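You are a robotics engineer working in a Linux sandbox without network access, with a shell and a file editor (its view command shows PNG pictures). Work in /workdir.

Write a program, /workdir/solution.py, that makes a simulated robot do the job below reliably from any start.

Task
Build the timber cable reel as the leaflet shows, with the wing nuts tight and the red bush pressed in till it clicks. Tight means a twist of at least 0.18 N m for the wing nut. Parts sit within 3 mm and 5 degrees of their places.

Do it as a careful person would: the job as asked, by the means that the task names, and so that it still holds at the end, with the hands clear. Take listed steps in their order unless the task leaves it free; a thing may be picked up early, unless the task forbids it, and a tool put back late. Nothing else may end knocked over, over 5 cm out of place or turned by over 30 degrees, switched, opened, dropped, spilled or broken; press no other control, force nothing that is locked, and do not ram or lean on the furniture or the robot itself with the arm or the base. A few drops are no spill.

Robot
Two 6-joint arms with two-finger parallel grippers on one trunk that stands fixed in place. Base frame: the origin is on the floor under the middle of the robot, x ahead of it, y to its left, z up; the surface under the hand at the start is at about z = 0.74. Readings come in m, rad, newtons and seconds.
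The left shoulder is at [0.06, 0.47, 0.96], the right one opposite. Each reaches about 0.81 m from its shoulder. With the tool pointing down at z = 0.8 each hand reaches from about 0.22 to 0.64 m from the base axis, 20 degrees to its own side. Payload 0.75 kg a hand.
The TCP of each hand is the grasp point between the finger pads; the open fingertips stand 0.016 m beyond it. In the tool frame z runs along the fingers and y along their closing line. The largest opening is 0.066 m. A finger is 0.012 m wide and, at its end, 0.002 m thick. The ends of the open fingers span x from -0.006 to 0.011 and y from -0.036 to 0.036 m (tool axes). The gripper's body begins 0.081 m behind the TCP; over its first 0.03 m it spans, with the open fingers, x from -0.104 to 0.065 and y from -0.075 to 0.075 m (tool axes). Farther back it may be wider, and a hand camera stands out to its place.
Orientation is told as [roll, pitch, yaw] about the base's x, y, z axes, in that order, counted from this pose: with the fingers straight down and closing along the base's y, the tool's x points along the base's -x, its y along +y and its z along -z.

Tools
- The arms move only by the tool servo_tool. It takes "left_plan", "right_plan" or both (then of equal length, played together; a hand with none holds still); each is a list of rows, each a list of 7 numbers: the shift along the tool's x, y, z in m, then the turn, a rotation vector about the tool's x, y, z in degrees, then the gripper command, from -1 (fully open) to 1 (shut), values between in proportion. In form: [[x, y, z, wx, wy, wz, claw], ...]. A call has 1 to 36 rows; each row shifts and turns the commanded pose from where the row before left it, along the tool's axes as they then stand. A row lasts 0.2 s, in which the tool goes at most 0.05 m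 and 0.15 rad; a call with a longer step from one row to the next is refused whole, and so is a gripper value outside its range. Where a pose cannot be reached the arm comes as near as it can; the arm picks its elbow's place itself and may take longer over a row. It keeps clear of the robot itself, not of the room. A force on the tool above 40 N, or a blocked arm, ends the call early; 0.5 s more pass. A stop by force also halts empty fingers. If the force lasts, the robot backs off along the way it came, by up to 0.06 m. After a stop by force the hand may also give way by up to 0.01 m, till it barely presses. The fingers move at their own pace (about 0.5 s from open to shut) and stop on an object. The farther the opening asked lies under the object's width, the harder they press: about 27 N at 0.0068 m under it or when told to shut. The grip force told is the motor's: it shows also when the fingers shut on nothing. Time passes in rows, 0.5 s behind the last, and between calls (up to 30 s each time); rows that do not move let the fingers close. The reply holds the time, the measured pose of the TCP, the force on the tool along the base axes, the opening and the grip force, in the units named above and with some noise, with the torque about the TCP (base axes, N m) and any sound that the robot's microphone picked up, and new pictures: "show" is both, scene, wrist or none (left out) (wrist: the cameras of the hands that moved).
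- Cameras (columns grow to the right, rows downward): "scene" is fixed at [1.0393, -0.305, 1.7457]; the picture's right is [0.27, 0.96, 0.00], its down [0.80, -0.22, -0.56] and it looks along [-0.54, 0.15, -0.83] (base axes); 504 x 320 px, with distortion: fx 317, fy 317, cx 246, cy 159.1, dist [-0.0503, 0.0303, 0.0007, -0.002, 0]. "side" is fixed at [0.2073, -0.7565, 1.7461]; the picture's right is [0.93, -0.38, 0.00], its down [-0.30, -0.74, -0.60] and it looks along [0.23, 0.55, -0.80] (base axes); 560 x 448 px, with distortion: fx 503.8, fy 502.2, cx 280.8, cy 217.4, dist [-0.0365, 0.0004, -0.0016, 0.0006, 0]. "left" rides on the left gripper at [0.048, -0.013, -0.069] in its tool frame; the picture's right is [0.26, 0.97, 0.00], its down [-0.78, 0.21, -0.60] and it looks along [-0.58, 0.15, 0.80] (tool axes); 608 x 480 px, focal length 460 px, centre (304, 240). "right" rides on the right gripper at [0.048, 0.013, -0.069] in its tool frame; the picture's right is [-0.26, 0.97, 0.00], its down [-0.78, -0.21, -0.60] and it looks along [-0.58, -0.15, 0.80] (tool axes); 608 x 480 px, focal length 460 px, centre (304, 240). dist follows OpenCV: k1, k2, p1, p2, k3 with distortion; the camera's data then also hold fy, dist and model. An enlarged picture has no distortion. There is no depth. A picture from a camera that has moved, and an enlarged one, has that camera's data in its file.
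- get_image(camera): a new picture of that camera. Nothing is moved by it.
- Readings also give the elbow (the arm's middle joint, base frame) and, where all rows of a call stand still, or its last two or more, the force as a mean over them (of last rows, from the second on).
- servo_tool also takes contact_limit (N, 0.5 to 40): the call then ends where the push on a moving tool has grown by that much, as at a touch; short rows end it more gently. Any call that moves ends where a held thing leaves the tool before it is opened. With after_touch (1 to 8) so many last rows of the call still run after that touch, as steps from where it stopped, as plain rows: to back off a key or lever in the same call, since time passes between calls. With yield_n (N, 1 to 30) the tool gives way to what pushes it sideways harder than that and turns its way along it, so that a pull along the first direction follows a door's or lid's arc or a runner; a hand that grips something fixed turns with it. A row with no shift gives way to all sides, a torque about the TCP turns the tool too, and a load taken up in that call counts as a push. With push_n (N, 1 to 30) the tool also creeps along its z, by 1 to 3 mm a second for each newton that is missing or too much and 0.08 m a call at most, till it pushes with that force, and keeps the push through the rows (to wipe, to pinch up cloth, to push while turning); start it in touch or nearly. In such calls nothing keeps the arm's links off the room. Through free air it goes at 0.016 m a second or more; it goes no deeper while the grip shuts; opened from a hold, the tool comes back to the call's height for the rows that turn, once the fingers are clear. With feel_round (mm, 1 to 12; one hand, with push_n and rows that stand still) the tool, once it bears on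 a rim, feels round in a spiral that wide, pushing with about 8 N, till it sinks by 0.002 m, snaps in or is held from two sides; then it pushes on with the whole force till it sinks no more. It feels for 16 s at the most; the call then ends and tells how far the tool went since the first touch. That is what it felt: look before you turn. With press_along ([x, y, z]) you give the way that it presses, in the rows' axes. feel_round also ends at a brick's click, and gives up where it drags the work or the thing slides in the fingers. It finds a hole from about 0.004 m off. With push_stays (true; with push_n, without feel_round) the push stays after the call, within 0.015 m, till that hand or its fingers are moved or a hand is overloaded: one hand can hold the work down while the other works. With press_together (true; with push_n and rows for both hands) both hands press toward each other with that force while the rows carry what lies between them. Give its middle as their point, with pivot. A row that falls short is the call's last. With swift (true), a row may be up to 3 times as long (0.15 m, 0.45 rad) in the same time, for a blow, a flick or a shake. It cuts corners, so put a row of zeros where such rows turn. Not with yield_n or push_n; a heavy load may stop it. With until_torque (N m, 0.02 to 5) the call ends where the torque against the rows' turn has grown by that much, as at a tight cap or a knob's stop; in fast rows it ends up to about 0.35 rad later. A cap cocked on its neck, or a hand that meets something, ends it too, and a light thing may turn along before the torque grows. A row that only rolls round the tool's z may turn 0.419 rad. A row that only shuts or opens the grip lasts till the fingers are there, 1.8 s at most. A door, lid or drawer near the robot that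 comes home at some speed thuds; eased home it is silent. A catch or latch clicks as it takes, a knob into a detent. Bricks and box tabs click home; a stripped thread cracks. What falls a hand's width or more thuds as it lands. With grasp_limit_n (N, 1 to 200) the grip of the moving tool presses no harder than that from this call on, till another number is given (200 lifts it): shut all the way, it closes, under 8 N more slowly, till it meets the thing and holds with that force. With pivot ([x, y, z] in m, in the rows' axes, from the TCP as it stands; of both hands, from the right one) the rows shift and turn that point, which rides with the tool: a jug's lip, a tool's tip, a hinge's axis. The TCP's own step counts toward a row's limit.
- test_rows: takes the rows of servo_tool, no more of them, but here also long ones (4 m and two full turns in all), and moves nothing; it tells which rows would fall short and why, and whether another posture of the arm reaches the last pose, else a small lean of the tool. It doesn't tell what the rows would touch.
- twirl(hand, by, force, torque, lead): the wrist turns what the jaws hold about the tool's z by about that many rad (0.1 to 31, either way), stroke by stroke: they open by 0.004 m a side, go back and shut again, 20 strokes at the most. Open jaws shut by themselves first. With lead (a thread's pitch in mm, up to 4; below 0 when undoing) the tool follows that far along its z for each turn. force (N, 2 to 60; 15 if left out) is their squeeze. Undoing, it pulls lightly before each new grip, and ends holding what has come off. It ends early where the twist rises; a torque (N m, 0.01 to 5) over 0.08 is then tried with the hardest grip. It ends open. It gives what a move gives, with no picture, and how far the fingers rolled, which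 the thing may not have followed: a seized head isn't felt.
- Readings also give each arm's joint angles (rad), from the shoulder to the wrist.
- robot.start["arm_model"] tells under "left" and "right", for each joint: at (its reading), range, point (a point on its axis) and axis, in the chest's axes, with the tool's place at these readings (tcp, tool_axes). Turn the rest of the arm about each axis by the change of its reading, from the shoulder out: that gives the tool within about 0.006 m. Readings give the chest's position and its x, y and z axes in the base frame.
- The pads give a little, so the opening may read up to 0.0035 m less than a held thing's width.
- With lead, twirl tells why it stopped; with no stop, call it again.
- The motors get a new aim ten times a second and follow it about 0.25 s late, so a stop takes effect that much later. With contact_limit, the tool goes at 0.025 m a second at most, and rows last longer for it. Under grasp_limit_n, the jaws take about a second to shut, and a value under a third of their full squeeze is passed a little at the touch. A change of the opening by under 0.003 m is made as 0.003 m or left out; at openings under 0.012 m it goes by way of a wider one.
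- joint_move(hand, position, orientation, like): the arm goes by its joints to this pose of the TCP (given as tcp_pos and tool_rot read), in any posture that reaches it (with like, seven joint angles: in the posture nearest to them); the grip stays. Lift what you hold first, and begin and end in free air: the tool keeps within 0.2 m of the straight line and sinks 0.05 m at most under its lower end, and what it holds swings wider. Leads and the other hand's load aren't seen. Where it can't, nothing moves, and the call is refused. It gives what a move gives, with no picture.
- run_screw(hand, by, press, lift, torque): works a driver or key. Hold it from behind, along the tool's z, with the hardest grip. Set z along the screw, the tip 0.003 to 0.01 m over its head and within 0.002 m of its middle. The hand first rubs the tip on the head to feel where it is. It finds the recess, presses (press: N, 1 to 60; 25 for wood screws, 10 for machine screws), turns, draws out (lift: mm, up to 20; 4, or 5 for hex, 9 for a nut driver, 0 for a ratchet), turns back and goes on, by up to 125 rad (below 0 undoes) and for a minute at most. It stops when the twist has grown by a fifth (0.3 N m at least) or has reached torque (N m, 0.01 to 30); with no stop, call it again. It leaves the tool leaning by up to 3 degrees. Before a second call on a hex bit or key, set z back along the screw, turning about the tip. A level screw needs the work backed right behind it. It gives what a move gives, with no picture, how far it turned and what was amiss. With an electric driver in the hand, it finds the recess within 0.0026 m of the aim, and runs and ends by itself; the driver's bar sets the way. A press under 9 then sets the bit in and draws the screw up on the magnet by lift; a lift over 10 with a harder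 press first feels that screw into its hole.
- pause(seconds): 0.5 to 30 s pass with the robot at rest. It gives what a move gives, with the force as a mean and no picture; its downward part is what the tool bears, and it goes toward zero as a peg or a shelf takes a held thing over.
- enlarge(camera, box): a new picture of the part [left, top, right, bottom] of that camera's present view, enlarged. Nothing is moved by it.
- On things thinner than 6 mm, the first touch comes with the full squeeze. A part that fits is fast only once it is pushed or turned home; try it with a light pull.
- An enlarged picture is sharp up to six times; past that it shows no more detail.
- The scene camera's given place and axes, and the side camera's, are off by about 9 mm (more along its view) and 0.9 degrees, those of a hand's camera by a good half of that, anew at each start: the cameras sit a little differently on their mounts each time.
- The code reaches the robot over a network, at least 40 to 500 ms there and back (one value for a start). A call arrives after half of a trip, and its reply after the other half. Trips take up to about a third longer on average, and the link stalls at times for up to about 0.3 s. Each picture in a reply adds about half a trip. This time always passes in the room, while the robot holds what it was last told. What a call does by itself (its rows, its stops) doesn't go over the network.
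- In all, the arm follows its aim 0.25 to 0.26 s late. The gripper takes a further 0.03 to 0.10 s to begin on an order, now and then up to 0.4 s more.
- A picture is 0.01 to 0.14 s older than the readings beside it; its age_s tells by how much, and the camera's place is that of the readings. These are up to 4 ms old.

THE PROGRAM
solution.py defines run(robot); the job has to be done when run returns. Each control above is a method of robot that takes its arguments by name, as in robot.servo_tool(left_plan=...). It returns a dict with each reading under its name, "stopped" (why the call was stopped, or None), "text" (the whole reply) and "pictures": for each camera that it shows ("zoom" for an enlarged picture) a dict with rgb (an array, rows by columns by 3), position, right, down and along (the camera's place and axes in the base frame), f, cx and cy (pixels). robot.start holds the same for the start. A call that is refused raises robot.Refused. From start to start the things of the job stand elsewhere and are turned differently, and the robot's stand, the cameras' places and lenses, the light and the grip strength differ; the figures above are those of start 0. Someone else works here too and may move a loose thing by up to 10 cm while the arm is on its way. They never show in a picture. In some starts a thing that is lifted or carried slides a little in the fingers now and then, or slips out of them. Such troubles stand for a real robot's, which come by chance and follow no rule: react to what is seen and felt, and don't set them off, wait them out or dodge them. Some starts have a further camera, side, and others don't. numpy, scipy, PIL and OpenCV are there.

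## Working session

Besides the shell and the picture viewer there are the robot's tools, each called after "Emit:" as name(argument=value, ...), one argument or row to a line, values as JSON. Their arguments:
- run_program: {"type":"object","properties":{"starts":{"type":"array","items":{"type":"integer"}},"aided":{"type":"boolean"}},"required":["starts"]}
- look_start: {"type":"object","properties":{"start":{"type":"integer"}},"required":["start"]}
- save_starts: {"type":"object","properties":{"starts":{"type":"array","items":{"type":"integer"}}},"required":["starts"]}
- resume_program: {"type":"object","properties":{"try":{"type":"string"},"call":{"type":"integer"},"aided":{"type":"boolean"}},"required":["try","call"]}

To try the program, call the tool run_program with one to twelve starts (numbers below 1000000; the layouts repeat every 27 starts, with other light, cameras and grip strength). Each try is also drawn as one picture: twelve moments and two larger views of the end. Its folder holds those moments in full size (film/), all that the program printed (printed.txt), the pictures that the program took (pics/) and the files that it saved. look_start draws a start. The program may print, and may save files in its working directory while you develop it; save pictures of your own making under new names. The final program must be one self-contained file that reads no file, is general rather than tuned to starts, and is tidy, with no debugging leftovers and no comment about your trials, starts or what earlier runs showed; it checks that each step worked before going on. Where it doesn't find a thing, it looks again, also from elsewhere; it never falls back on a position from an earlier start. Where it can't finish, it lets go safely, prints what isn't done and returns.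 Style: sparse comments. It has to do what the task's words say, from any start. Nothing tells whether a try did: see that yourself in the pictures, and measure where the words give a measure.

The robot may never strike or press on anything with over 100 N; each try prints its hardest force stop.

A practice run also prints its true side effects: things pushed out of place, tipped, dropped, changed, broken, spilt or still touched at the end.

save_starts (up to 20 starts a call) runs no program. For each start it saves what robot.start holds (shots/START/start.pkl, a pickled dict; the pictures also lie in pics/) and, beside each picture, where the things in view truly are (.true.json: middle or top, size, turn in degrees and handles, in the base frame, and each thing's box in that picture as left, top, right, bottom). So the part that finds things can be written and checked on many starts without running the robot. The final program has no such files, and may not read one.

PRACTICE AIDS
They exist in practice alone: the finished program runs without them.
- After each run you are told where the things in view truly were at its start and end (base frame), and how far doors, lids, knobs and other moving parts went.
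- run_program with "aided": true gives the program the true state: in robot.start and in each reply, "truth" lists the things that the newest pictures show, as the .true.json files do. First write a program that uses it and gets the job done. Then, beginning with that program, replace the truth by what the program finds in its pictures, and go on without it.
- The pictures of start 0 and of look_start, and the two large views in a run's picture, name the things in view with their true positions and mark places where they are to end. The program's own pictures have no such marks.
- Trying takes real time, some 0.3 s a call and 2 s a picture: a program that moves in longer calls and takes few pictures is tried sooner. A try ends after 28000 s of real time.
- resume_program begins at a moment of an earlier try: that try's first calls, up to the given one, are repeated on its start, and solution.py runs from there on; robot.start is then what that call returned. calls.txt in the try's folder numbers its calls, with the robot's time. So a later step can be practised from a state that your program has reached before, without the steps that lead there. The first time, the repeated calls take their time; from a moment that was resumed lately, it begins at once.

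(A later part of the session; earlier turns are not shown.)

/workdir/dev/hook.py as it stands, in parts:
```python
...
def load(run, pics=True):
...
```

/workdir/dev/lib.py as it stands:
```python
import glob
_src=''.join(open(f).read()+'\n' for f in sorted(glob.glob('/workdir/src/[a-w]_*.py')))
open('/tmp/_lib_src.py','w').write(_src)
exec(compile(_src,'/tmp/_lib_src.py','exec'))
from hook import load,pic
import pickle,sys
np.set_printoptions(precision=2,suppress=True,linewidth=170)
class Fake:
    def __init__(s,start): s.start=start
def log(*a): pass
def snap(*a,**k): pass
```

```bash
cd /workdir; cat src/b_arm.py; cat dev/sn.py dev/tt.py
```

```text
# ---------------------------------------------------------------- arms

WRIST_TO_TOOL = np.array([[0.0, 0, 1], [0, 1, 0], [-1, 0, 0]])
OPENING, TIP, PAD = 66 * MM, 15.7 * MM, 4 * MM
# Half the band in which friction holds each joint against its command, in rad; the shoulder's grows with its load.
STICTION = np.array([2.6, 2.0, 4.8, 4.0, 4.5, 4.2]) * 1e-3
SHOULDER, ROLL = np.eye(6)[[1, 5]]
# How far off a joint ends once it has been moved.
SCATTER = np.array([1.2, 2.6, 1.8, 2.0, 2.0, 2.0]) * 1e-3


class Arm:
    """One arm: its kinematics, the error of its readings and its moves. Poses are true poses."""

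    def __init__(self, robot, side):
        self.robot, self.side, self.reply = robot, side, robot.start
        model = robot.start['arm_model'][side]
        joints = [0, 1, 3, 4, 5, 6]
        points = np.array(model['point'] + [model['tcp']])
        self.mirror = 1 if side == 'right' else -1
        self.signs = np.array([self.mirror, 1, 1, self.mirror, 1, self.mirror])
        self.base = points[1] + robot.start['chest position']
        self.links = [norm(points[b] - points[a]) for a, b in ((1, 3), (3, 5), (5, 7))]
        upper = points[3] - points[1]
        self.rest = np.arctan2(upper[2], upper[:2] @ unit(points[5, :2] - points[1, :2])) + model['at'][1]
        self.limits = np.array(model['range'])[joints]
        self.error = np.zeros(16)
        self.load = 0.0
        self.slack = np.zeros(6)
        self.opening = OPENING
        self.doubt = 61
        self.looked = None
        self.parked = self.clicked = False
        self.part = self.grasp = self.held = None
        self.read(robot.start)
        self.lens = inv(self.chain(self.q)[0]) @ camera_pose(robot.start['pictures'][side])

    def chain(self, q):
        """Tool pose, joint axes and points on them, for the arm without errors."""
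        turn = rot(Z * q[0])
        lift = self.rest - q[1]
        elbow = self.base + turn @ np.array([np.cos(lift), 0, np.sin(lift)]) * self.links[0]
        fore = turn @ rot(Y * (q[1] + q[2] - np.pi / 2))
        wrist = elbow + fore[:, 0] * self.links[1]
        hand = fore @ rot(X * q[3]) @ rot(Y * q[4])
        T = pose(wrist + hand[:, 0] * self.links[2], hand @ rot(X * q[5]) @ WRIST_TO_TOOL)
        axes = np.array([Z, turn[:, 1], turn[:, 1], fore[:, 0], hand[:, 1], hand[:, 0]])
        return T, axes, np.array([self.base, self.base, elbow, wrist, wrist, wrist])

    def place_wrist(self, azimuth, out, up, pointing):
        """The first five joints for a wrist place and a finger direction, or None."""
        a, b, _ = self.links
        span = np.hypot(out, up)
        if not 0.12 < span < a + b - 1e-4:
            return None
        lift = np.arctan2(up, out) + np.arccos((a * a + span * span - b * b) / (2 * a * span))
        pitch = np.arctan2(up - a * np.sin(lift), out - a * np.cos(lift))
        d = (rot(Z * azimuth) @ rot(-Y * pitch)).T @ pointing
        shoulder = self.rest - lift
        return np.array([azimuth, shoulder, np.pi / 2 - shoulder - pitch,
                         np.arctan2(d[1], -d[2]), np.arccos(np.clip(d[0], -1, 1)), 0.0])

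    def unchain(self, T):
        w = at(T) - T[:3, 2] * self.links[2] - self.base
        q = self.place_wrist(bearing(w), np.hypot(w[0], w[1]), w[2], T[:3, 2])
        if q is not None:
            x = self.chain(q)[0][:3, :3].T @ T[:3, 0]
            q[5] = np.arctan2(x[1], x[0])
        return q

    def torques(self, q, load):
        """Gravity's torque on each joint, from rough link masses."""
        T, axes, points = self.chain(q)
        places = np.array([(points[1] + points[2]) / 2, (points[2] + points[3]) / 2, put(T, (0, 0, -0.115)), at(T)])
        weights = np.array([7.8, 6.9, 8.8, load]) * (np.arange(6)[:, None] <= [1, 2, 4, 4])
        arms = weights @ places - weights.sum(1)[:, None] * points
        return axes[:, 1] * arms[:, 0] - axes[:, 0] * arms[:, 1]

    def bend(self, q, load=None):
        """True joint angles less the read ones."""
        give = np.r_[0, self.error[12:16], 0]
        return self.error[:6] + give * (self.torques(q, self.load if load is None else load) - [0, 6, 3.5, 0, 0, 0])

    def true(self, q, load=None):
        return self.chain(q + self.bend(q, load))[0]

    def mount(self):
        return self.lens @ pose(self.error[6:9], rot(self.error[9:12]))

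    def solve(self, T, spare=0.0):
        """Joint readings at which the tool truly is at T, or None."""
        aim = self.unchain(T)
        if aim is None:
            return None
        q = aim - self.bend(aim - self.bend(aim))
        room = np.minimum(q - self.limits[:, 0], self.limits[:, 1] - q)
        straight = np.pi / 2 - self.rest
        if room.min() < 0.08 + spare or q[2] < straight + 0.2 + spare or q[4] < 0.2 + spare or abs(q[3]) > 2.0:
            return None
        return q

    def read(self, reply):
        self.reply = reply
        angles = np.array(reply[self.side + '_joint angles'])[[0, 1, 3, 4, 5, 6]] * self.signs
        roll, pitch, yaw = reply[self.side + '_tool_rot']
        T = pose(reply[self.side + '_tcp_pos'], rot(Z * yaw) @ rot(Y * pitch) @ rot(X * roll) @ downward(0))
        q = self.unchain(T)
        self.q = q if q is not None and np.abs(q - angles).max() < 0.02 else angles

    @property
    def tool(self):
        return self.true(self.q)

    @property
    def width(self):
        return self.reply[self.side + '_width']

    @property
    def twist(self):
        return self.reply[self.side + '_wrist_torque'][2]

    def send(self, rows, aim=None, **options):
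        """Runs rows that take the joints' command to aim, or leave it. False if they ended early."""
        claw = float(np.clip(1 - 2 * self.opening / OPENING, -1, 1))
        rows = [[float(v) for v in row] + [claw] for row in rows]
        aim = self.q + self.slack if aim is None else aim
        self.parked = False
        self.read(self.robot.servo_tool(**{self.side + '_plan': rows}, **options))
        heard = self.reply['text'].partition('heard:')[2].partition('\n')[0]
        if heard: log('  HEARD', heard)
        self.clicked |= 'snap' in heard or 'click' in heard
        stopped = self.reply['stopped'] or 'out of reach' in self.reply['text']
        self.slack = np.zeros(6) if stopped else aim - self.q
        return not stopped

    def follow(self, path, rest=0, show=None, bearing_on=False, lead=1, **options):
        """Runs through joint readings, leading each joint by its friction. False if it ended early."""
        path = list(path)
        band = lead * (STICTION + SHOULDER * 0.0017 * abs(self.torques(path[-1], self.load)[1]))
        while path:
            last, slack, rows = self.q, np.clip(self.slack, -band, band), []
            T = self.chain(last + self.slack)[0]
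            while path and len(rows) < 30:
                q = path.pop(0)
                slack = np.where(np.abs(q - last) > 4e-4, np.sign(q - last) * band, slack)
                U = self.chain(q + slack)[0]
                d = gap(inv(T) @ U, np.eye(4))
                count = int(max(norm(d[:3]) / 0.049, norm(d[3:]) / 0.148)) + 1
                rows += [np.r_[rot(-d[3:] * k / count) @ d[:3], d[3:] / DEG] / count for k in range(count)]
                T, last = U, q
            rows += [np.zeros(6)] * (0 if path else rest)
            if not self.send(rows, last + slack, **options, **({'show': show} if show and not path else {})):
                return False
            if lead and not bearing_on:
                self.slack = np.clip(self.slack, -band, band)
        return True

    def arc(self, start, goal):
        """Joint readings from start to goal, with the wrist going round the shoulder."""
        ends = []
        for q in (start, goal):
            T, _, points = self.chain(q)
            w = points[3] - self.base
            ends.append(np.r_[q[0], w @ heading(q[0]), w[2], rot(-Z * q[0]) @ T[:3, 2], q[5] + q[3] * np.cos(q[4])])
        d = ends[1] - ends[0]
        shift = norm(at(self.chain(goal)[0]) - at(self.chain(start)[0]))
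        path = []
        for t in eased(max(shift / 0.038, abs(d[0]) / 0.085, np.hypot(norm(d[3:6]), d[6] - d[0]) / 0.125))[:-1]:
            s = ends[0] + t * d
            pointing = unit(s[3:6])
            up = s[2] + self.links[2] * (s[5] - pointing[2])
            q = self.place_wrist(s[0], min(s[1], np.sqrt(0.603 ** 2 - up ** 2)), up, rot(Z * s[0]) @ pointing)
            q[5] = s[6] - q[3] * np.cos(q[4])
            path.append(np.clip(q, self.limits[:, 0] + 0.06, self.limits[:, 1] - 0.06))
        return path + [goal]

    def line(self, start, goal, step=0.025):
        """Joint readings along the straight way between two poses."""
        d = gap(goal, start)
        path = [self.solve(nudge(start, d * t), -0.06) for t in eased(max(norm(d[:3]) / step, norm(d[3:]) / 0.11))]
        if any(q is None for q in path) or np.abs(np.diff(path + path[-1:], axis=0)).max() > 1.0:
            raise Trouble('the %s hand cannot go straight there' % self.side)
        return path

    def glide(self, goal, step=0.025, **options):
        return self.follow(self.line(self.tool, goal, step), **options)

    def raised(self, T, height):
        """T lifted to that height, and drawn in as far as the arm's reach asks."""
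        inward = -heading(bearing(at(T) - self.base))
        for pull in np.arange(0, 0.2, 0.01):
            U = moved(T, Z * max(height - T[2, 3], 0) + inward * pull)
            if self.solve(U, -0.04) is not None:
                return U
        raise Trouble('the %s hand cannot rise there' % self.side)

    def rise(self, T, height):
        """Joint readings from T up to that height."""
        steps = eased((height - T[2, 3]) / 0.035) if height > T[2, 3] + 0.003 else []
        return [self.solve(self.raised(T, T[2, 3] + t * (height - T[2, 3])), -0.06) for t in steps]

    def across(self, start, goal):
        """Like arc, but by way of an upright hand where the wrist would pass through straight."""
        path = self.arc(start, goal)
        if min(q[4] for q in path) < min(start[4], goal[4], 0.3) - 0.03:
            middle = self.chain(path[len(path) // 2])[0]
            upright = self.raised(pose(at(middle), swing(middle[:3, 2], -Z) @ middle[:3, :3]), 0)
            via = self.solve(upright, -0.06)
            path = self.arc(start, via) + self.arc(via, goal)
        return path

    def viewpoint(self, target, R, distance, row=120):
        """The pose with axes R that has the target in that picture row, so far from the camera."""
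        return pose(target - R @ put(self.mount(), unit(np.array([0, (row - 240) / 460, 1])) * distance), R)

    def jacobian(self, q, point):
        _, axes, places = self.chain(q + self.bend(q))
        return np.vstack([np.cross(axes, put(self.true(q), point) - places).T, axes.T])

    def dipped(self, point, z):
        """The joints as they are, but with the shoulder turned till that point of the tool is at z."""
        q = self.q
        for _ in range(2):
            q = q + SHOULDER * (z - put(self.true(q), point)[2]) / self.jacobian(q, point)[2, 1]
        return q

    def settle(self, goal, point=(PAD, 0, 0.01), within=0.7 * MM, upright=None, tries=6):
        """Moves as few joints as will do, till that point of the tool is at its goal.

        Without upright, the point is only lined up, so that the shoulder alone will lower it to the goal."""
        weights = 1 / np.array([within, within, upright or 1, 0.02, 0.02, 0.025])
        for attempt in range(tries + 1):
            q = self.q if upright else self.dipped(point, put(goal, point)[2])
            miss = weights * gap(goal @ pose(point), self.true(q) @ pose(point))
            if norm(miss) < 1 + 0.1 * attempt or attempt == tries:
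                log('  settle', attempt, miss / weights * 1e3, round((self.tool[2, 3] - goal[2, 3]) * 1e3, 1))
                return
            J = self.jacobian(q, point)
            J = (J if upright else J - np.outer(J[:, 1], J[2] / J[2, 1])) * weights[:, None]
            choices = []
            for moving in itertools.product((0, 1), repeat=6):
                step = np.linalg.solve((J * moving).T @ (J * moving) + 300 * np.eye(6), (J * moving).T @ miss)
                choices.append((norm(miss - J @ step) ** 2 + norm(J * moving * SCATTER) ** 2, step))
            step = min(choices[1:], key=lambda choice: choice[0])[1]
            if not upright and put(self.true(self.q + step), point)[2] < put(goal, point)[2] + 1.5 * MM:
                step -= SHOULDER * 0.006
            self.follow([self.q + step])

    def poise(self, goal, point, height):
        """The pose from which the shoulder alone lowers that point of the tool by height to its goal."""
        q = self.solve(goal, -0.06)
        if q is None:
            raise Trouble('the %s hand does not reach there' % self.side)
        return self.true(q + SHOULDER * height / self.jacobian(q, point)[2, 1])

    def line_up(self, goal, point):
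        """Brings that point of the tool to just above its goal."""
        above = self.poise(goal, point, 6 * MM)
        self.follow(self.line(self.tool, moved(above, Z * 5 * MM), 0.012) + [self.solve(above, -0.06)])
        self.settle(goal, point)

    def dip(self, point, z, beyond, step=4 * MM):
        """Lowers that point to z by the shoulder alone, and gives its height once it is there or borne."""
        start = self.q
        for extra in np.arange(0, beyond + 1e-6, step):
            aim = self.dipped(point, z - extra)
            self.follow([start + SHOULDER * (aim - start)], bearing_on=True)
            height = put(self.tool, point)[2]
            if height < z + 1.5 * MM:
                break
        log('  dip', extra * 1e3, round((height - z) * 1e3, 1))
        return height

    def borne_down(self, q, beyond):
        """The joints led past q by that much, so that the tool pushes straight down."""
        lever = self.jacobian(q, np.zeros(3))[2]
        push = np.array([0, lever[1], 0.6 * lever[2], 0, 0, 0])
        return q - push * beyond / (push @ lever)

    def press(self, goal, beyond, step=0.008):
        """Goes to the goal and bears down; gives how far above the goal the tool stays."""
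        path = self.line(self.tool, goal, step)
        self.follow(path + [self.borne_down(path[-1], beyond)], bearing_on=True)
        return self.tool[2, 3] - goal[2, 3]

    def touch_down(self, goal):
        """Goes down to the goal and on, till something bears the tool."""
        self.glide(moved(goal, Z * 2 * MM), 0.008)
        start = self.q
        for beyond in np.arange(3, 20, 4) * MM:
            aim = self.dipped(np.zeros(3), goal[2, 3] - beyond)
            self.follow([start + SHOULDER * (aim - start)], bearing_on=True)
            if self.tool[2, 3] - goal[2, 3] + beyond > 3.5 * MM:
                break
        log('  touch', beyond * 1e3, gap(self.tool, goal) * 1e3)
        return self.tool[2, 3] - goal[2, 3]

    def roll(self, angle, pace=0.4, **options):
        """Turns the last joint alone, by pace a row. False if it ended early."""
        count = int(abs(angle) / pace) + 1
        return self.send([ROLL * angle / DEG / count] * count, self.q + self.slack + ROLL * angle, **options)

    def grip(self, opening):
        """Sets the fingers, with any push taken off the arm."""
        self.opening = opening
        self.follow([self.q], rest=2, lead=0)

    def look(self):
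        """A picture taken at rest."""
        if self.side not in self.reply['pictures'] or self.looked is self.reply:
            self.send([np.zeros(6)], show='wrist')
        self.looked = self.reply
        return View(self.reply['pictures'][self.side], self)


def eased(rows):
    """Shares of a way that takes that many rows at full pace, with a gentle start and end."""
    n = int(rows + 1.7) if rows > 0.3 else 1
    pace = np.minimum(np.minimum(np.arange(n) + 1, n - np.arange(n) - 0.3) / 2, 1)
    return np.cumsum(pace) / pace.sum()


def camera_pose(picture):
    u, _, v = np.linalg.svd(np.stack([picture['right'], picture['down'], picture['along']], 1))
    return pose(picture['position'], u @ v)
import sys,glob,cv2,numpy as np
run=sys.argv[1]; ims=[]
for a in sys.argv[2:]:
    for f in sorted(glob.glob(f'/workdir/runs/{run}/snaps/{int(a.split("_")[0]):04d}_{a.split("_")[1] if "_" in a else "*"}.jpg')): ims.append(cv2.imread(f))
n=len(ims); c=1 if n==1 else 2 if n<=4 else 3
if n>1: ims=[cv2.resize(i,None,fx=.8 if n<=4 else .6,fy=.8 if n<=4 else .6,interpolation=cv2.INTER_AREA) for i in ims]
while len(ims)%c: ims.append(ims[0]*0)
cv2.imwrite('/workdir/v/a.png',np.vstack([np.hstack(ims[i:i+c]) for i in range(0,len(ims),c)]))
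from lib import *
L=load(sys.argv[1]); names=sys.argv[2].split(','); lo,hi=int(sys.argv[3]),int(sys.argv[4])
for n,name,k,r in L:
    if lo<=n<=hi and r.get('truth') and r['pictures']:
        for t in r['truth']:
            if any(x in t['name'] for x in names): print(n,{a:b for a,b in t.items() if a not in('box','boxes','size','handles')})
```

```bash
cd /workdir; for s in 57 58 60 61 65 67 69 70 72 74; do echo "== $s"; ls runs/027_start$s/pics | wc -l; grep -E "tighten|HEARD" runs/027_start$s/dbg.txt | sed -E 's/\[.*\]//' | cut -c1-80 | tr '\n' ';'; echo; done
```

```text
== 57
370
721 1294   tighten  0.31;826 1488   tighten  0.3033333333333333;923 1671   tighten  0.2966666666666667;1025 1873   tighten  0.36000000000000004;1045 1916   HEARD  snap;
== 58
490
863 1706   tighten  0.32666666666666666;961 1909   tighten  0.36999999999999994;976 1942   HEARD  thud;
== 60
474
752 1336   tighten  0.37333333333333335;870 1557   tighten  0.3233333333333333;913 1654   HEARD  thud;950 1731   HEARD  thud;951 1732   HEARD  thud;
== 61
224

== 65
434
756 1336   tighten  0.35333333333333333;858 1534   tighten  0.3633333333333333;963 1722   tighten  0.3666666666666667;1086 1975   tighten  0.39666666666666667;1125 2046   HEARD  snap;
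== 67
408
741 1539   tighten  0.33;856 1796   tighten  0.37666666666666665;961 2025   tighten  0.3666666666666667;1077 2281   tighten  0.32;1100 2322   HEARD  snap;
== 69
388
734 1400   tighten  0.3633333333333333;839 1618   tighten  0.3633333333333333;942 1823   tighten  0.36000000000000004;1037 2029   tighten  0.3133333333333333;1066 2072   HEARD  snap;
== 70
450
651 1190   tighten  0.2933333333333334;751 1399   tighten  0.29000000000000004;
== 72
374
697 1281   tighten  0.3733333333333333;795 1470   tighten  0.4033333333333333;903 1677   tighten  0.36999999999999994;998 1868   tighten  0.39999999999999997;1026 1911   HEARD  snap;
== 74
488
709 1350   tighten  0.36000000000000004;809 1526   tighten  0.37666666666666665;908 1720   tighten  0.36000000000000004;1004 1894   tighten  0.3433333333333333;1036 1937   HEARD  snap;
```

```bash
cd /workdir; mkdir -p keep; for s in 57 58 60 61 65 67 69 70 72 74; do cp -al runs/027_start$s keep/ 2>/dev/null; done; awk '$1>=960 && $1<=1010' runs/027_start58/dbg.txt | cut -c1-220; cat dev/hook.py
```

```text
961 1909   tighten [0.0, 0.0, 0.0, 0.1, 0.29, 0.32, 0.34, 0.35, 0.36, 0.4] 0.36999999999999994
961 1909     turned -0.3 p [ 397.7 -158.2  882.5] q6 0.300 w 32.5 F [0.9, 0.8, 1.4] Tz 0.4 None  sl [-0.6  1.2 -2.   2.5  3.8 74.4] 
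964 1914   reel 0.78 80 [ -4.8  -5.4   0.2  -0.    2.5 -24.5]
964 1914   see wing nut 0.84 146 [-0.1 -0.5 -0.2  1.5  0.2 62.5]
964 1914   sits wing nut [-0.2 -0.6 -0.   1.5  0.2 62.5]
964 1914 === step 16 cpu 103 pics 192
964 1914 fetch wing nut inf
964 1914 shift wing nut [('left', 3.09), ('left', 4.69)]
964 1914 pick left wing nut [676.  161.8 748. ] tilt 60 q [-0.5  1.1  0.8  0.3  0.7  2.5]
966 1925   see wing nut 0.83 85 [  1.8  -1.5   0.4 -14.9  -1.6 -21.9]
970 1930   settle 3 [ 0.2  0.5  0.5 -1.6 -5.7 -7. ] -0.4
973 1933   touch 7.0 [ 0.6 -0.4 -0.8 -2.1  3.6 -0. ]
974 1934   grip 31.6 33.3 [ 0.6 -0.4 -0.8 -2.1  3.6 -0. ]
975 1936 set left [ 322. -102.  854.] q [-1.4  1.   0.8  1.1  1.3 -1.7]
976 1942   HEARD  thud
976 1942   width 0.0
976 1942 TROUBLE Lost('the wing nut was lost from sight')
978 1952   supported 0.0 0.114
978 1952   found wing nut 0.44 [ 338.3 -173.5  862. ] 1 True
978 1952 === step 16 cpu 109 pics 194
978 1952 fetch wing nut inf
978 1952 shift wing nut [('right', 4.59), ('left', 6.76)]
978 1952 pick right wing nut [ 336.7 -163.2  862. ] tilt 90 q [0.8 0.3 1.8 0.  1.  1.5]
979 1965   see wing nut 0.26 95 [  8.5 -11.1   2.2 -93.6 339.2 202.7]
980 1967   see wing nut 0.34 19 [  20.5  -15.4   -4.9   31.9 -178.5 -165.5]
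980 1967 TROUBLE Lost('the wing nut was lost from sight')
981 1971   supported 0.11399999999999999 0.114
981 1971   found wing nut 0.45 [ 397.5 -159.   864.5] 0 False
981 1971   supported 0.0 0.114
981 1971   found wing nut 0.4 [ 343.  -140.8  862. ] 1 True
981 1971   supported 0.007000000000000006 0.006
981 1971   found wing nut 0.31 [465.9  78.2 754. ] 1 True
981 1971 === step 16 cpu 119 pics 197
981 1971 fetch wing nut inf
981 1971 shift wing nut [('right', 2.28), ('right', 3.08), ('left', 6.44)]
981 1971 pick right wing nut [ 333.1 -137.2  862. ] tilt 75 q [0.7 0.5 1.6 0.3 1.2 1. ]
982 1981   see wing nut 0.07 115 [ -11.1    0.1    0.2 -190.8   59.4  244.7]
983 1983   see wing nut 0.36 39 [ -24.2   -3.4    5.2  308.8 -107.1  285. ]
983 1983 TROUBLE Lost('the wing nut was lost from sight')
984 1986   supported 0.11399999999999999 0.114
984 1986   found wing nut 0.4 [ 398.7 -158.8  864.5] 0 False
984 1986   supported 0.0 0.114
984 1986   found wing nut 0.34 [ 339.6 -153.5  862. ] 1 True
985 1994   supported 0.0 0.114
985 1994   found wing nut 0.4 [ 315.1 -137.1  862. ] 1 True
985 1994   supported 0.11399999999999999 0.114
985 1994   found wing nut 0.39 [ 397.8 -159.   864.5] 0 False
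985 1994   supported 0.11399999999999999 0.114
985 1994   found wing nut 0.38 [ 401.4 -238.3  864.5] 0 False
985 1994   supported 0.007000000000000006 0.006
985 1994   found wing nut 0.31 [473.4  83.  754. ] 1 True
985 1994 === step 16 cpu 131 pics 201
985 1994 fetch wing nut inf
985 1994 shift wing nut [('right', 1.84), ('right', 2.87), ('left', 2.64), ('left', 4.86)]
985 1994 pick right wing nut [ 310.4 -146.5  862. ] tilt 60 q [ 0.9  0.7  1.2 -0.1  1.7 -0.2]
986 2003   see wing nut 0.14 119 [ -11.    -6.2    4.6   60.2  164.6 -121.8]
987 2005   see wing nut 0.48 30 [-13.1 -16.5   4.6 184.5 334.7 175.3]
987 2005 TROUBLE Lost('the wing nut was lost from sight')
988 2007   supported 0.0 0.114
988 2007   found wing nut 0.36 [ 351.4 -159.1  862. ] 1 True
988 2007 === step 16 cpu 139 pics 204
988 2007 fetch wing nut inf
988 2007 shift wing nut [('right', 4.48), ('left', 6.65)]
988 2007 pick right wing nut [ 342.6 -164.7  862. ] tilt 90 q [ 0.8  0.3  1.7  0.   1.1 -1.3]
989 2018   see wing nut 0.08 87 [ -11.4    1.    -4.4  151.5   92.9 -120.6]
990 2020   see wing nut 0.26 94 [ -26.4  -19.4   -4.5   15.6   47.9 -199.4]
990 2020 TROUBLE Lost('the wing nut was lost from sight')
991 2024   supported 0.11399999999999999 0.114
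991 2024   found wing nut 0.44 [ 398.  -158.9  864.5] 0 False
991 2024   supported 0.0 0.114
991 2024   found wing nut 0.4 [ 337.2 -146.1  862. ] 1 True
991 2024 === step 16 cpu 147 pics 207
991 2024 fetch wing nut inf
991 2024 shift wing nut [('right', 2.65), ('right', 3.89), ('left', 6.68)]
991 2024 pick right wing nut [ 328.  -141.2  862. ] tilt 60 q [0.6 0.5 1.6 0.5 1.3 0.9]
992 2035   see wing nut 0.15 137 [  -4.     0.     4.6  164.3 -157.5  -65.6]
993 2037   see wing nut 0.24 112 [ -21.5   -7.     4.1 -108.7  165.4 -236. ]
993 2037 TROUBLE Lost('the wing nut was lost from sight')
994 2041   supported 0.11399999999999999 0.114
994 2041   found wing nut 0.45 [ 398.1 -158.7  864.5] 0 False
994 2041   supported 0.0 0.114
994 2041   found wing nut 0.41 [ 343.  -156.2  862. ] 1 True
994 2041 === step 16 cpu 155 pics 210
994 2041 fetch wing nut inf
994 2041 shift wing nut [('right', 4.74), ('left', 6.95)]
994 2041 pick right wing nut [ 333.9 -161.3  862. ] tilt 90 q [0.8 0.4 1.7 0.  1.1 1. ]
995 2052   see wing nut 0.15 94 [  -9.4    7.    -0.1 -161.2  -76.3  209.4]
996 2053   see wing nut 0.14 98 [ -10.2    8.     4.8 -148.5  -97.2  248.4]
996 2053 TROUBLE Lost('the wing nut was lost from sight')
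997 2057   supported 0.11399999999999999 0.114
997 2057   found wing nut 0.45 [ 397.6 -158.8  864.5] 0 False
997 2057   supported 0.007000000000000006 0.114
997 2057   found wing nut 0.34 [ 338.1 -153.3  862. ] 1 True
998 2064   supported 0.11399999999999999 0.114
998 2064   found wing nut 0.44 [ 400.8 -238.   864.5] 0 False
998 2064   supported 0.016000000000000014 0.114
998 2064   found wing nut 0.44 [ 326.2 -129.1  862. ] 1 True
998 2064   supported 0.11399999999999999 0.114
998 2064   found wing nut 0.42 [ 397.8 -158.3  864.5] 0 False
998 2064   supported 0.007000000000000006 0.006
998 2064   found wing nut 0.41 [465.8  77.3 754. ] 1 True
998 2064 === step 16 cpu 168 pics 214
998 2064 fetch wing nut inf
998 2064 shift wing nut [('right', 4.25), ('left', 5.73)]
998 2064 pick right wing nut [ 336.6 -130.7  862. ] tilt 90 q [ 0.9  0.4  1.6  0.   1.1 -0.5]
999 2075   see wing nut 0.16 111 [   3.9   13.7   -4.1 -169.5   -7.7  199.2]
1000 2077   see wing nut 0.24 58 [  24.3   20.2    1.    37.5   -7.8 -337.7]
1000 2077 TROUBLE Lost('the wing nut was lost from sight')
1001 2079   supported 0.11399999999999999 0.114
1001 2079   found wing nut 0.42 [ 401.3 -239.5  864.5] 0 False
1001 2079   supported 0.007000000000000006 0.114
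1001 2079   found wing nut 0.39 [ 344.3 -163.1  862. ] 1 True
1001 2079 === step 16 cpu 178 pics 217
1001 2079 fetch wing nut inf
1001 2079 shift wing nut [('right', 4.48), ('left', 6.85)]
1001 2079 pick right wing nut [ 335.3 -168.5  862. ] tilt 90 q [ 0.8  0.3  1.8  0.   1.  -1.3]
1002 2091   see wing nut 0.12 135 [  -6.1    8.3    3.3  155.2   91.7 -104.6]
1003 2092   see wing nut 0.56 60 [ -29.2    1.8   -5.4 -257.2 -198.  -100.3]
1004 2094   settle 0 [ 0.6 -0.2  1.5 -7.5  1.5  4.3] -1.4
1006 2096   settle 1 [-1.2 -0.   0.  -0.8  3.7  2.3] -0.0
1007 2098   grip 7.1 32.8 [ 1.2  0.  -0.   0.8 -3.7 -2.3]
1008 2100 set right [ 276.8 -126.9  862. ] q [ 1.   0.2  1.9 -0.   0.9  0.5]
1009 2102   width 0.0
1009 2102 TROUBLE Lost('the wing nut was lost from sight')
1010 2105   supported 0.11399999999999999 0.114
1010 2105   found wing nut 0.44 [ 378.5 -142.9  864.5] 0 True
1010 2105   supported 0.007000000000000006 0.114
1010 2105   found wing nut 0.41 [ 328.4 -125.3  862. ] 1 True
1010 2105   supported 0.007000000000000006 0.114
1010 2105   found wing nut 0.33 [ 331.7 -235.5  862. ] 1 True
1010 2105 === step 16 cpu 186 pics 221
1010 2105 fetch wing nut inf
1010 2105 shift wing nut [('right', 1.19)]
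1010 2105 pick right wing nut [ 378.5 -142.9  854. ] tilt 0 q [0.8 0.5 1.5 0.  1.1 0.3]
import pickle, time
class Logged:
    """Wraps the robot and logs every call."""
    def __init__(s, robot, n0=0):
        s._r=robot; s.start=robot.start; s.Refused=robot.Refused; s.n=n0; s._f=open('log.pkl','wb'); s.t0=time.time(); s.npic=0
        s._dump('start',{},robot.start)
    def _dump(s,name,k,r):
        s.last=r; s.clock=r.get('clock',getattr(s,'clock',0))
        q={a:b for a,b in r.items() if a!='pictures'}
        q['pictures']={c:{a:b for a,b in p.items() if a!='rgb'} for c,p in r.get('pictures',{}).items()}
        for c in q['pictures']: q['pictures'][c]['sum']=int(r['pictures'][c]['rgb'][::7,::7].sum()); s.npic+=1
        pickle.dump((s.n,name,k,q),s._f); s._f.flush()
    def __getattr__(s,name):
        f=getattr(s._r,name)
        def g(**k):
            r=f(**k); s.n+=1; s._dump(name,k,r); return r
        return g
def load(run, pics=True):
    import glob, cv2, os, json, numpy as np
    d=run if '/' in run else '/workdir/runs/'+run
    L=[]
    with open(d+'/log.pkl','rb') as f:
        while True:
            try: L.append(pickle.load(f))
            except EOFError: break
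    files={}
    for j in sorted(glob.glob(d+'/pics/*.json'),key=lambda x:int(os.path.basename(x).split('_')[0])):
        if j.endswith('true.json'): continue
        files.setdefault(os.path.basename(j).split('_')[1][:-5],[]).append((j[:-5]+'.png',json.load(open(j))))
    for n,name,k,r in L:
        for c,p in r['pictures'].items():
            fl=files.get(c,[])
            for i,(fn,js) in enumerate(fl):
                if np.allclose(js['position'],p['position'],atol=1e-6) and abs(js['cx']-p['cx'])<.06 and abs(js.get('age_s',0)-p.get('age_s',0))<1e-6:
                    p['file']=fn; del fl[:i+1]; break
    return L
def pic(p):
    import cv2
    q=dict(p); q['rgb']=cv2.imread(p['file'])[...,::-1].copy(); return q
```

```bash
cd /workdir; cat > dev/pv.py <<'E'
import sys,cv2,numpy as np
from hook import load
run=sys.argv[1]; L=load(run if '/' in run else '/workdir/keep/'+run if __import__('os').path.exists('/workdir/keep/'+run) else run); ims=[]
for a in sys.argv[2:]:
    for n,name,k,r in L:
        if n==int(a):
            for c,p in r['pictures'].items():
                i=cv2.imread(p['file']); i=cv2.resize(i,(608,480)); cv2.putText(i,'%d %s'%(n,c),(5,22),0,.8,(0,255,255),2); ims.append(i)
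n=len(ims); c=1 if n==1 else 2 if n<=4 else 3
if n>6: ims=[cv2.resize(i,None,fx=.75,fy=.75,interpolation=cv2.INTER_AREA) for i in ims]
while len(ims)%c: ims.append(ims[0]*0)
cv2.imwrite('/workdir/v/a.png',np.vstack([np.hstack(ims[i:i+c]) for i in range(0,len(ims),c)]))
E
cd dev; python3 pv.py 027_start58 966 977 978 981; python3 tt.py 027_start58 nut 964 990 | cut -c1-200
```

```text
964 {'name': 'wing nut', 'centre': [0.402, -0.239, 0.868], 'yaw': 95.0, 'tilt': 0, 'foot_top_z': [0.858, 0.879]}
966 {'name': 'wing nut', 'centre': [0.402, -0.239, 0.868], 'yaw': 95.0, 'tilt': 0, 'foot_top_z': [0.858, 0.879]}
978 {'name': 'wing nut', 'centre': [0.402, -0.239, 0.868], 'yaw': 95.0, 'tilt': 0, 'foot_top_z': [0.858, 0.879]}
979 {'name': 'wing nut', 'centre': [0.402, -0.239, 0.868], 'yaw': 95.0, 'tilt': 0, 'foot_top_z': [0.858, 0.879]}
980 {'name': 'wing nut', 'centre': [0.402, -0.239, 0.868], 'yaw': 95.0, 'tilt': 0, 'foot_top_z': [0.858, 0.879]}
981 {'name': 'wing nut', 'centre': [0.402, -0.239, 0.868], 'yaw': 95.0, 'tilt': 0, 'foot_top_z': [0.858, 0.879]}
982 {'name': 'wing nut', 'centre': [0.402, -0.239, 0.868], 'yaw': 95.0, 'tilt': 0, 'foot_top_z': [0.858, 0.879]}
983 {'name': 'wing nut', 'centre': [0.402, -0.239, 0.868], 'yaw': 95.0, 'tilt': 0, 'foot_top_z': [0.858, 0.879]}
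984 {'name': 'wing nut', 'centre': [0.402, -0.239, 0.868], 'yaw': 95.0, 'tilt': 0, 'foot_top_z': [0.858, 0.879]}
985 {'name': 'wing nut', 'centre': [0.402, -0.239, 0.868], 'yaw': 95.0, 'tilt': 0, 'foot_top_z': [0.858, 0.879]}
986 {'name': 'wing nut', 'centre': [0.402, -0.239, 0.868], 'yaw': 95.0, 'tilt': 0, 'foot_top_z': [0.858, 0.879]}
987 {'name': 'wing nut', 'centre': [0.402, -0.239, 0.868], 'yaw': 95.0, 'tilt': 0, 'foot_top_z': [0.858, 0.879]}
988 {'name': 'wing nut', 'centre': [0.402, -0.239, 0.868], 'yaw': 95.0, 'tilt': 0, 'foot_top_z': [0.858, 0.879]}
989 {'name': 'wing nut', 'centre': [0.402, -0.239, 0.868], 'yaw': 95.0, 'tilt': 0, 'foot_top_z': [0.858, 0.879]}
990 {'name': 'wing nut', 'centre': [0.402, -0.239, 0.868], 'yaw': 95.0, 'tilt': 0, 'foot_top_z': [0.858, 0.879]}
```

View /workdir/v/a.png

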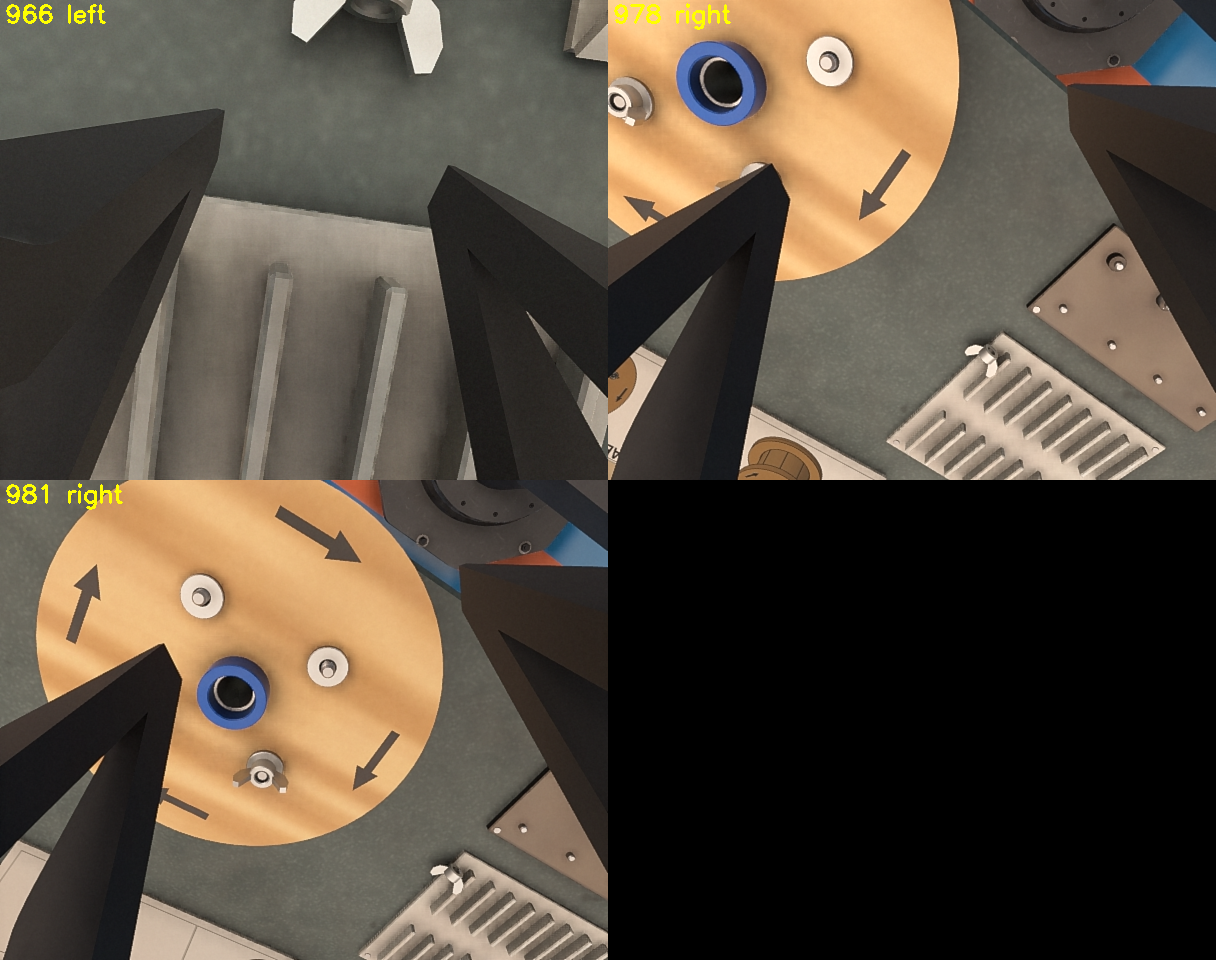

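```bash
cd /workdir; for s in 57 58 60 61 65 67 69 70 72 74; do echo "== $s"; grep -E -B6 "  width " keep/027_start$s/dbg.txt | grep -E "pick|grip|width|set |HEARD" | cut -c1-120 | head -14; done
```

```text
== 57
== 58
576 1145 pick right upper flange [ 429.8 -449.5  740. ] tilt 0 q [0.  0.4 2.  0.  0.7 0. ]
582 1156   grip 39.7 32.5 [-0.7 -0.3 -0.5  1.4  1.5  0.4]
583 1158   width 0.0
593 1193 pick right upper flange [ 428.1 -449.1  740. ] tilt 0 q [0.  0.4 2.  0.  0.7 0. ]
600 1205   grip 39.7 32.8 [ 0.3  0.1 -0.1 -1.  -4.3 -5.6]
602 1209   width 0.0
974 1934   grip 31.6 33.3 [ 0.6 -0.4 -0.8 -2.1  3.6 -0. ]
975 1936 set left [ 322. -102.  854.] q [-1.4  1.   0.8  1.1  1.3 -1.7]
976 1942   HEARD  thud
976 1942   width 0.0
1007 2098   grip 7.1 32.8 [ 1.2  0.  -0.   0.8 -3.7 -2.3]
1008 2100 set right [ 276.8 -126.9  862. ] q [ 1.   0.2  1.9 -0.   0.9  0.5]
1009 2102   width 0.0
1019 2122   grip 32.5 33.5 [-0.1  0.8  1.3 -7.7 -0.2  1.6]
== 60
45 159 pick right tube [ 544.7 -156.9  740. ] tilt 0 q [ 0.6  1.   0.7 -0.   1.5  0. ]
53 170   grip 25.1 33.0 [ 0.5 -1.  -1.  -2.3 -1.3 -0.8]
54 172   width 0.0
755 1340 pick left wing nut [318.5 248.4 756. ] tilt 60 q [-0.9  0.7  1.7  0.2  1.3  0.3]
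764 1357   grip 32.5 33.1 [-1.6 -0.7 -1.  12.   7.1 -7.5]
765 1359   width 0.0
888 1596 set right [ 450. -560.  740.] q [-0.2  0.5  1.9 -0.   0.8  0. ]
889 1598 set right [ 450. -560.  740.] q [-0.2  0.5  1.9 -0.   0.8  0. ]
890 1601 set right [ 450. -560.  740.] q [-0.2  0.5  1.9 -0.   0.8  0. ]
891 1604   width 0.0
918 1673 pick left wing nut [303.9   4.1 748. ] tilt 45 q [-0.8  0.8  1.7 -1.2  0.8  2.1]
927 1693   grip 31.9 32.6 [ 2.7 -1.4  0.7 -5.7 -6.6  5. ]
928 1695   width 0.0
== 61
195 396 pick right stave [280.6 -45.2 740. ] tilt 15 q [1.1 0.8 1.1 0.  1.4 0.3]
201 409   grip 15.2 30.6 [-1.   0.2  0.8 -4.1  3.3 -0.1]
202 411   width 0.0
== 65
550 1004 pick right washer [329.  150.6 756. ] tilt 30 q [ 1.2  1.1  0.8 -0.1  0.7  0.2]
560 1017   grip 21.0 32.3 [-0.3  0.  -0.6 -6.3  6.5  3.6]
561 1019 set right [ 290. -142.  854.] q [ 0.8  0.1  2.2  0.7  0.6 -1.4]
562 1022   width 0.0
== 67
346 753 pick right stave [351.5  25.  740. ] tilt 15 q [ 1.1  1.   0.8 -0.2  1.4 -1.5]
355 772   grip 15.1 33.1 [ 0.8 -0.2  0.4  5.5 12.7 -4.5]
356 774   width 0.0
== 69
382 744 pick right stave [272.2  16.6 740. ] tilt 0 q [ 1.2  0.8  1.1 -0.   1.3 -0.4]
392 762   grip 15.2 29.5 [-0.5  1.3  1.3  1.2  7.8 -3.4]
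393 764   width 0.0
594 1125 pick left wing nut [277.8   2.2 748. ] tilt 60 q [-1.   0.7  1.7 -0.8  0.5  1.6]
599 1136   grip 32.5 30.2 [ 0.7  0.6  0.9 -1.4  1.6 12.3]
600 1138   width 0.0
== 70
== 72
== 74
```

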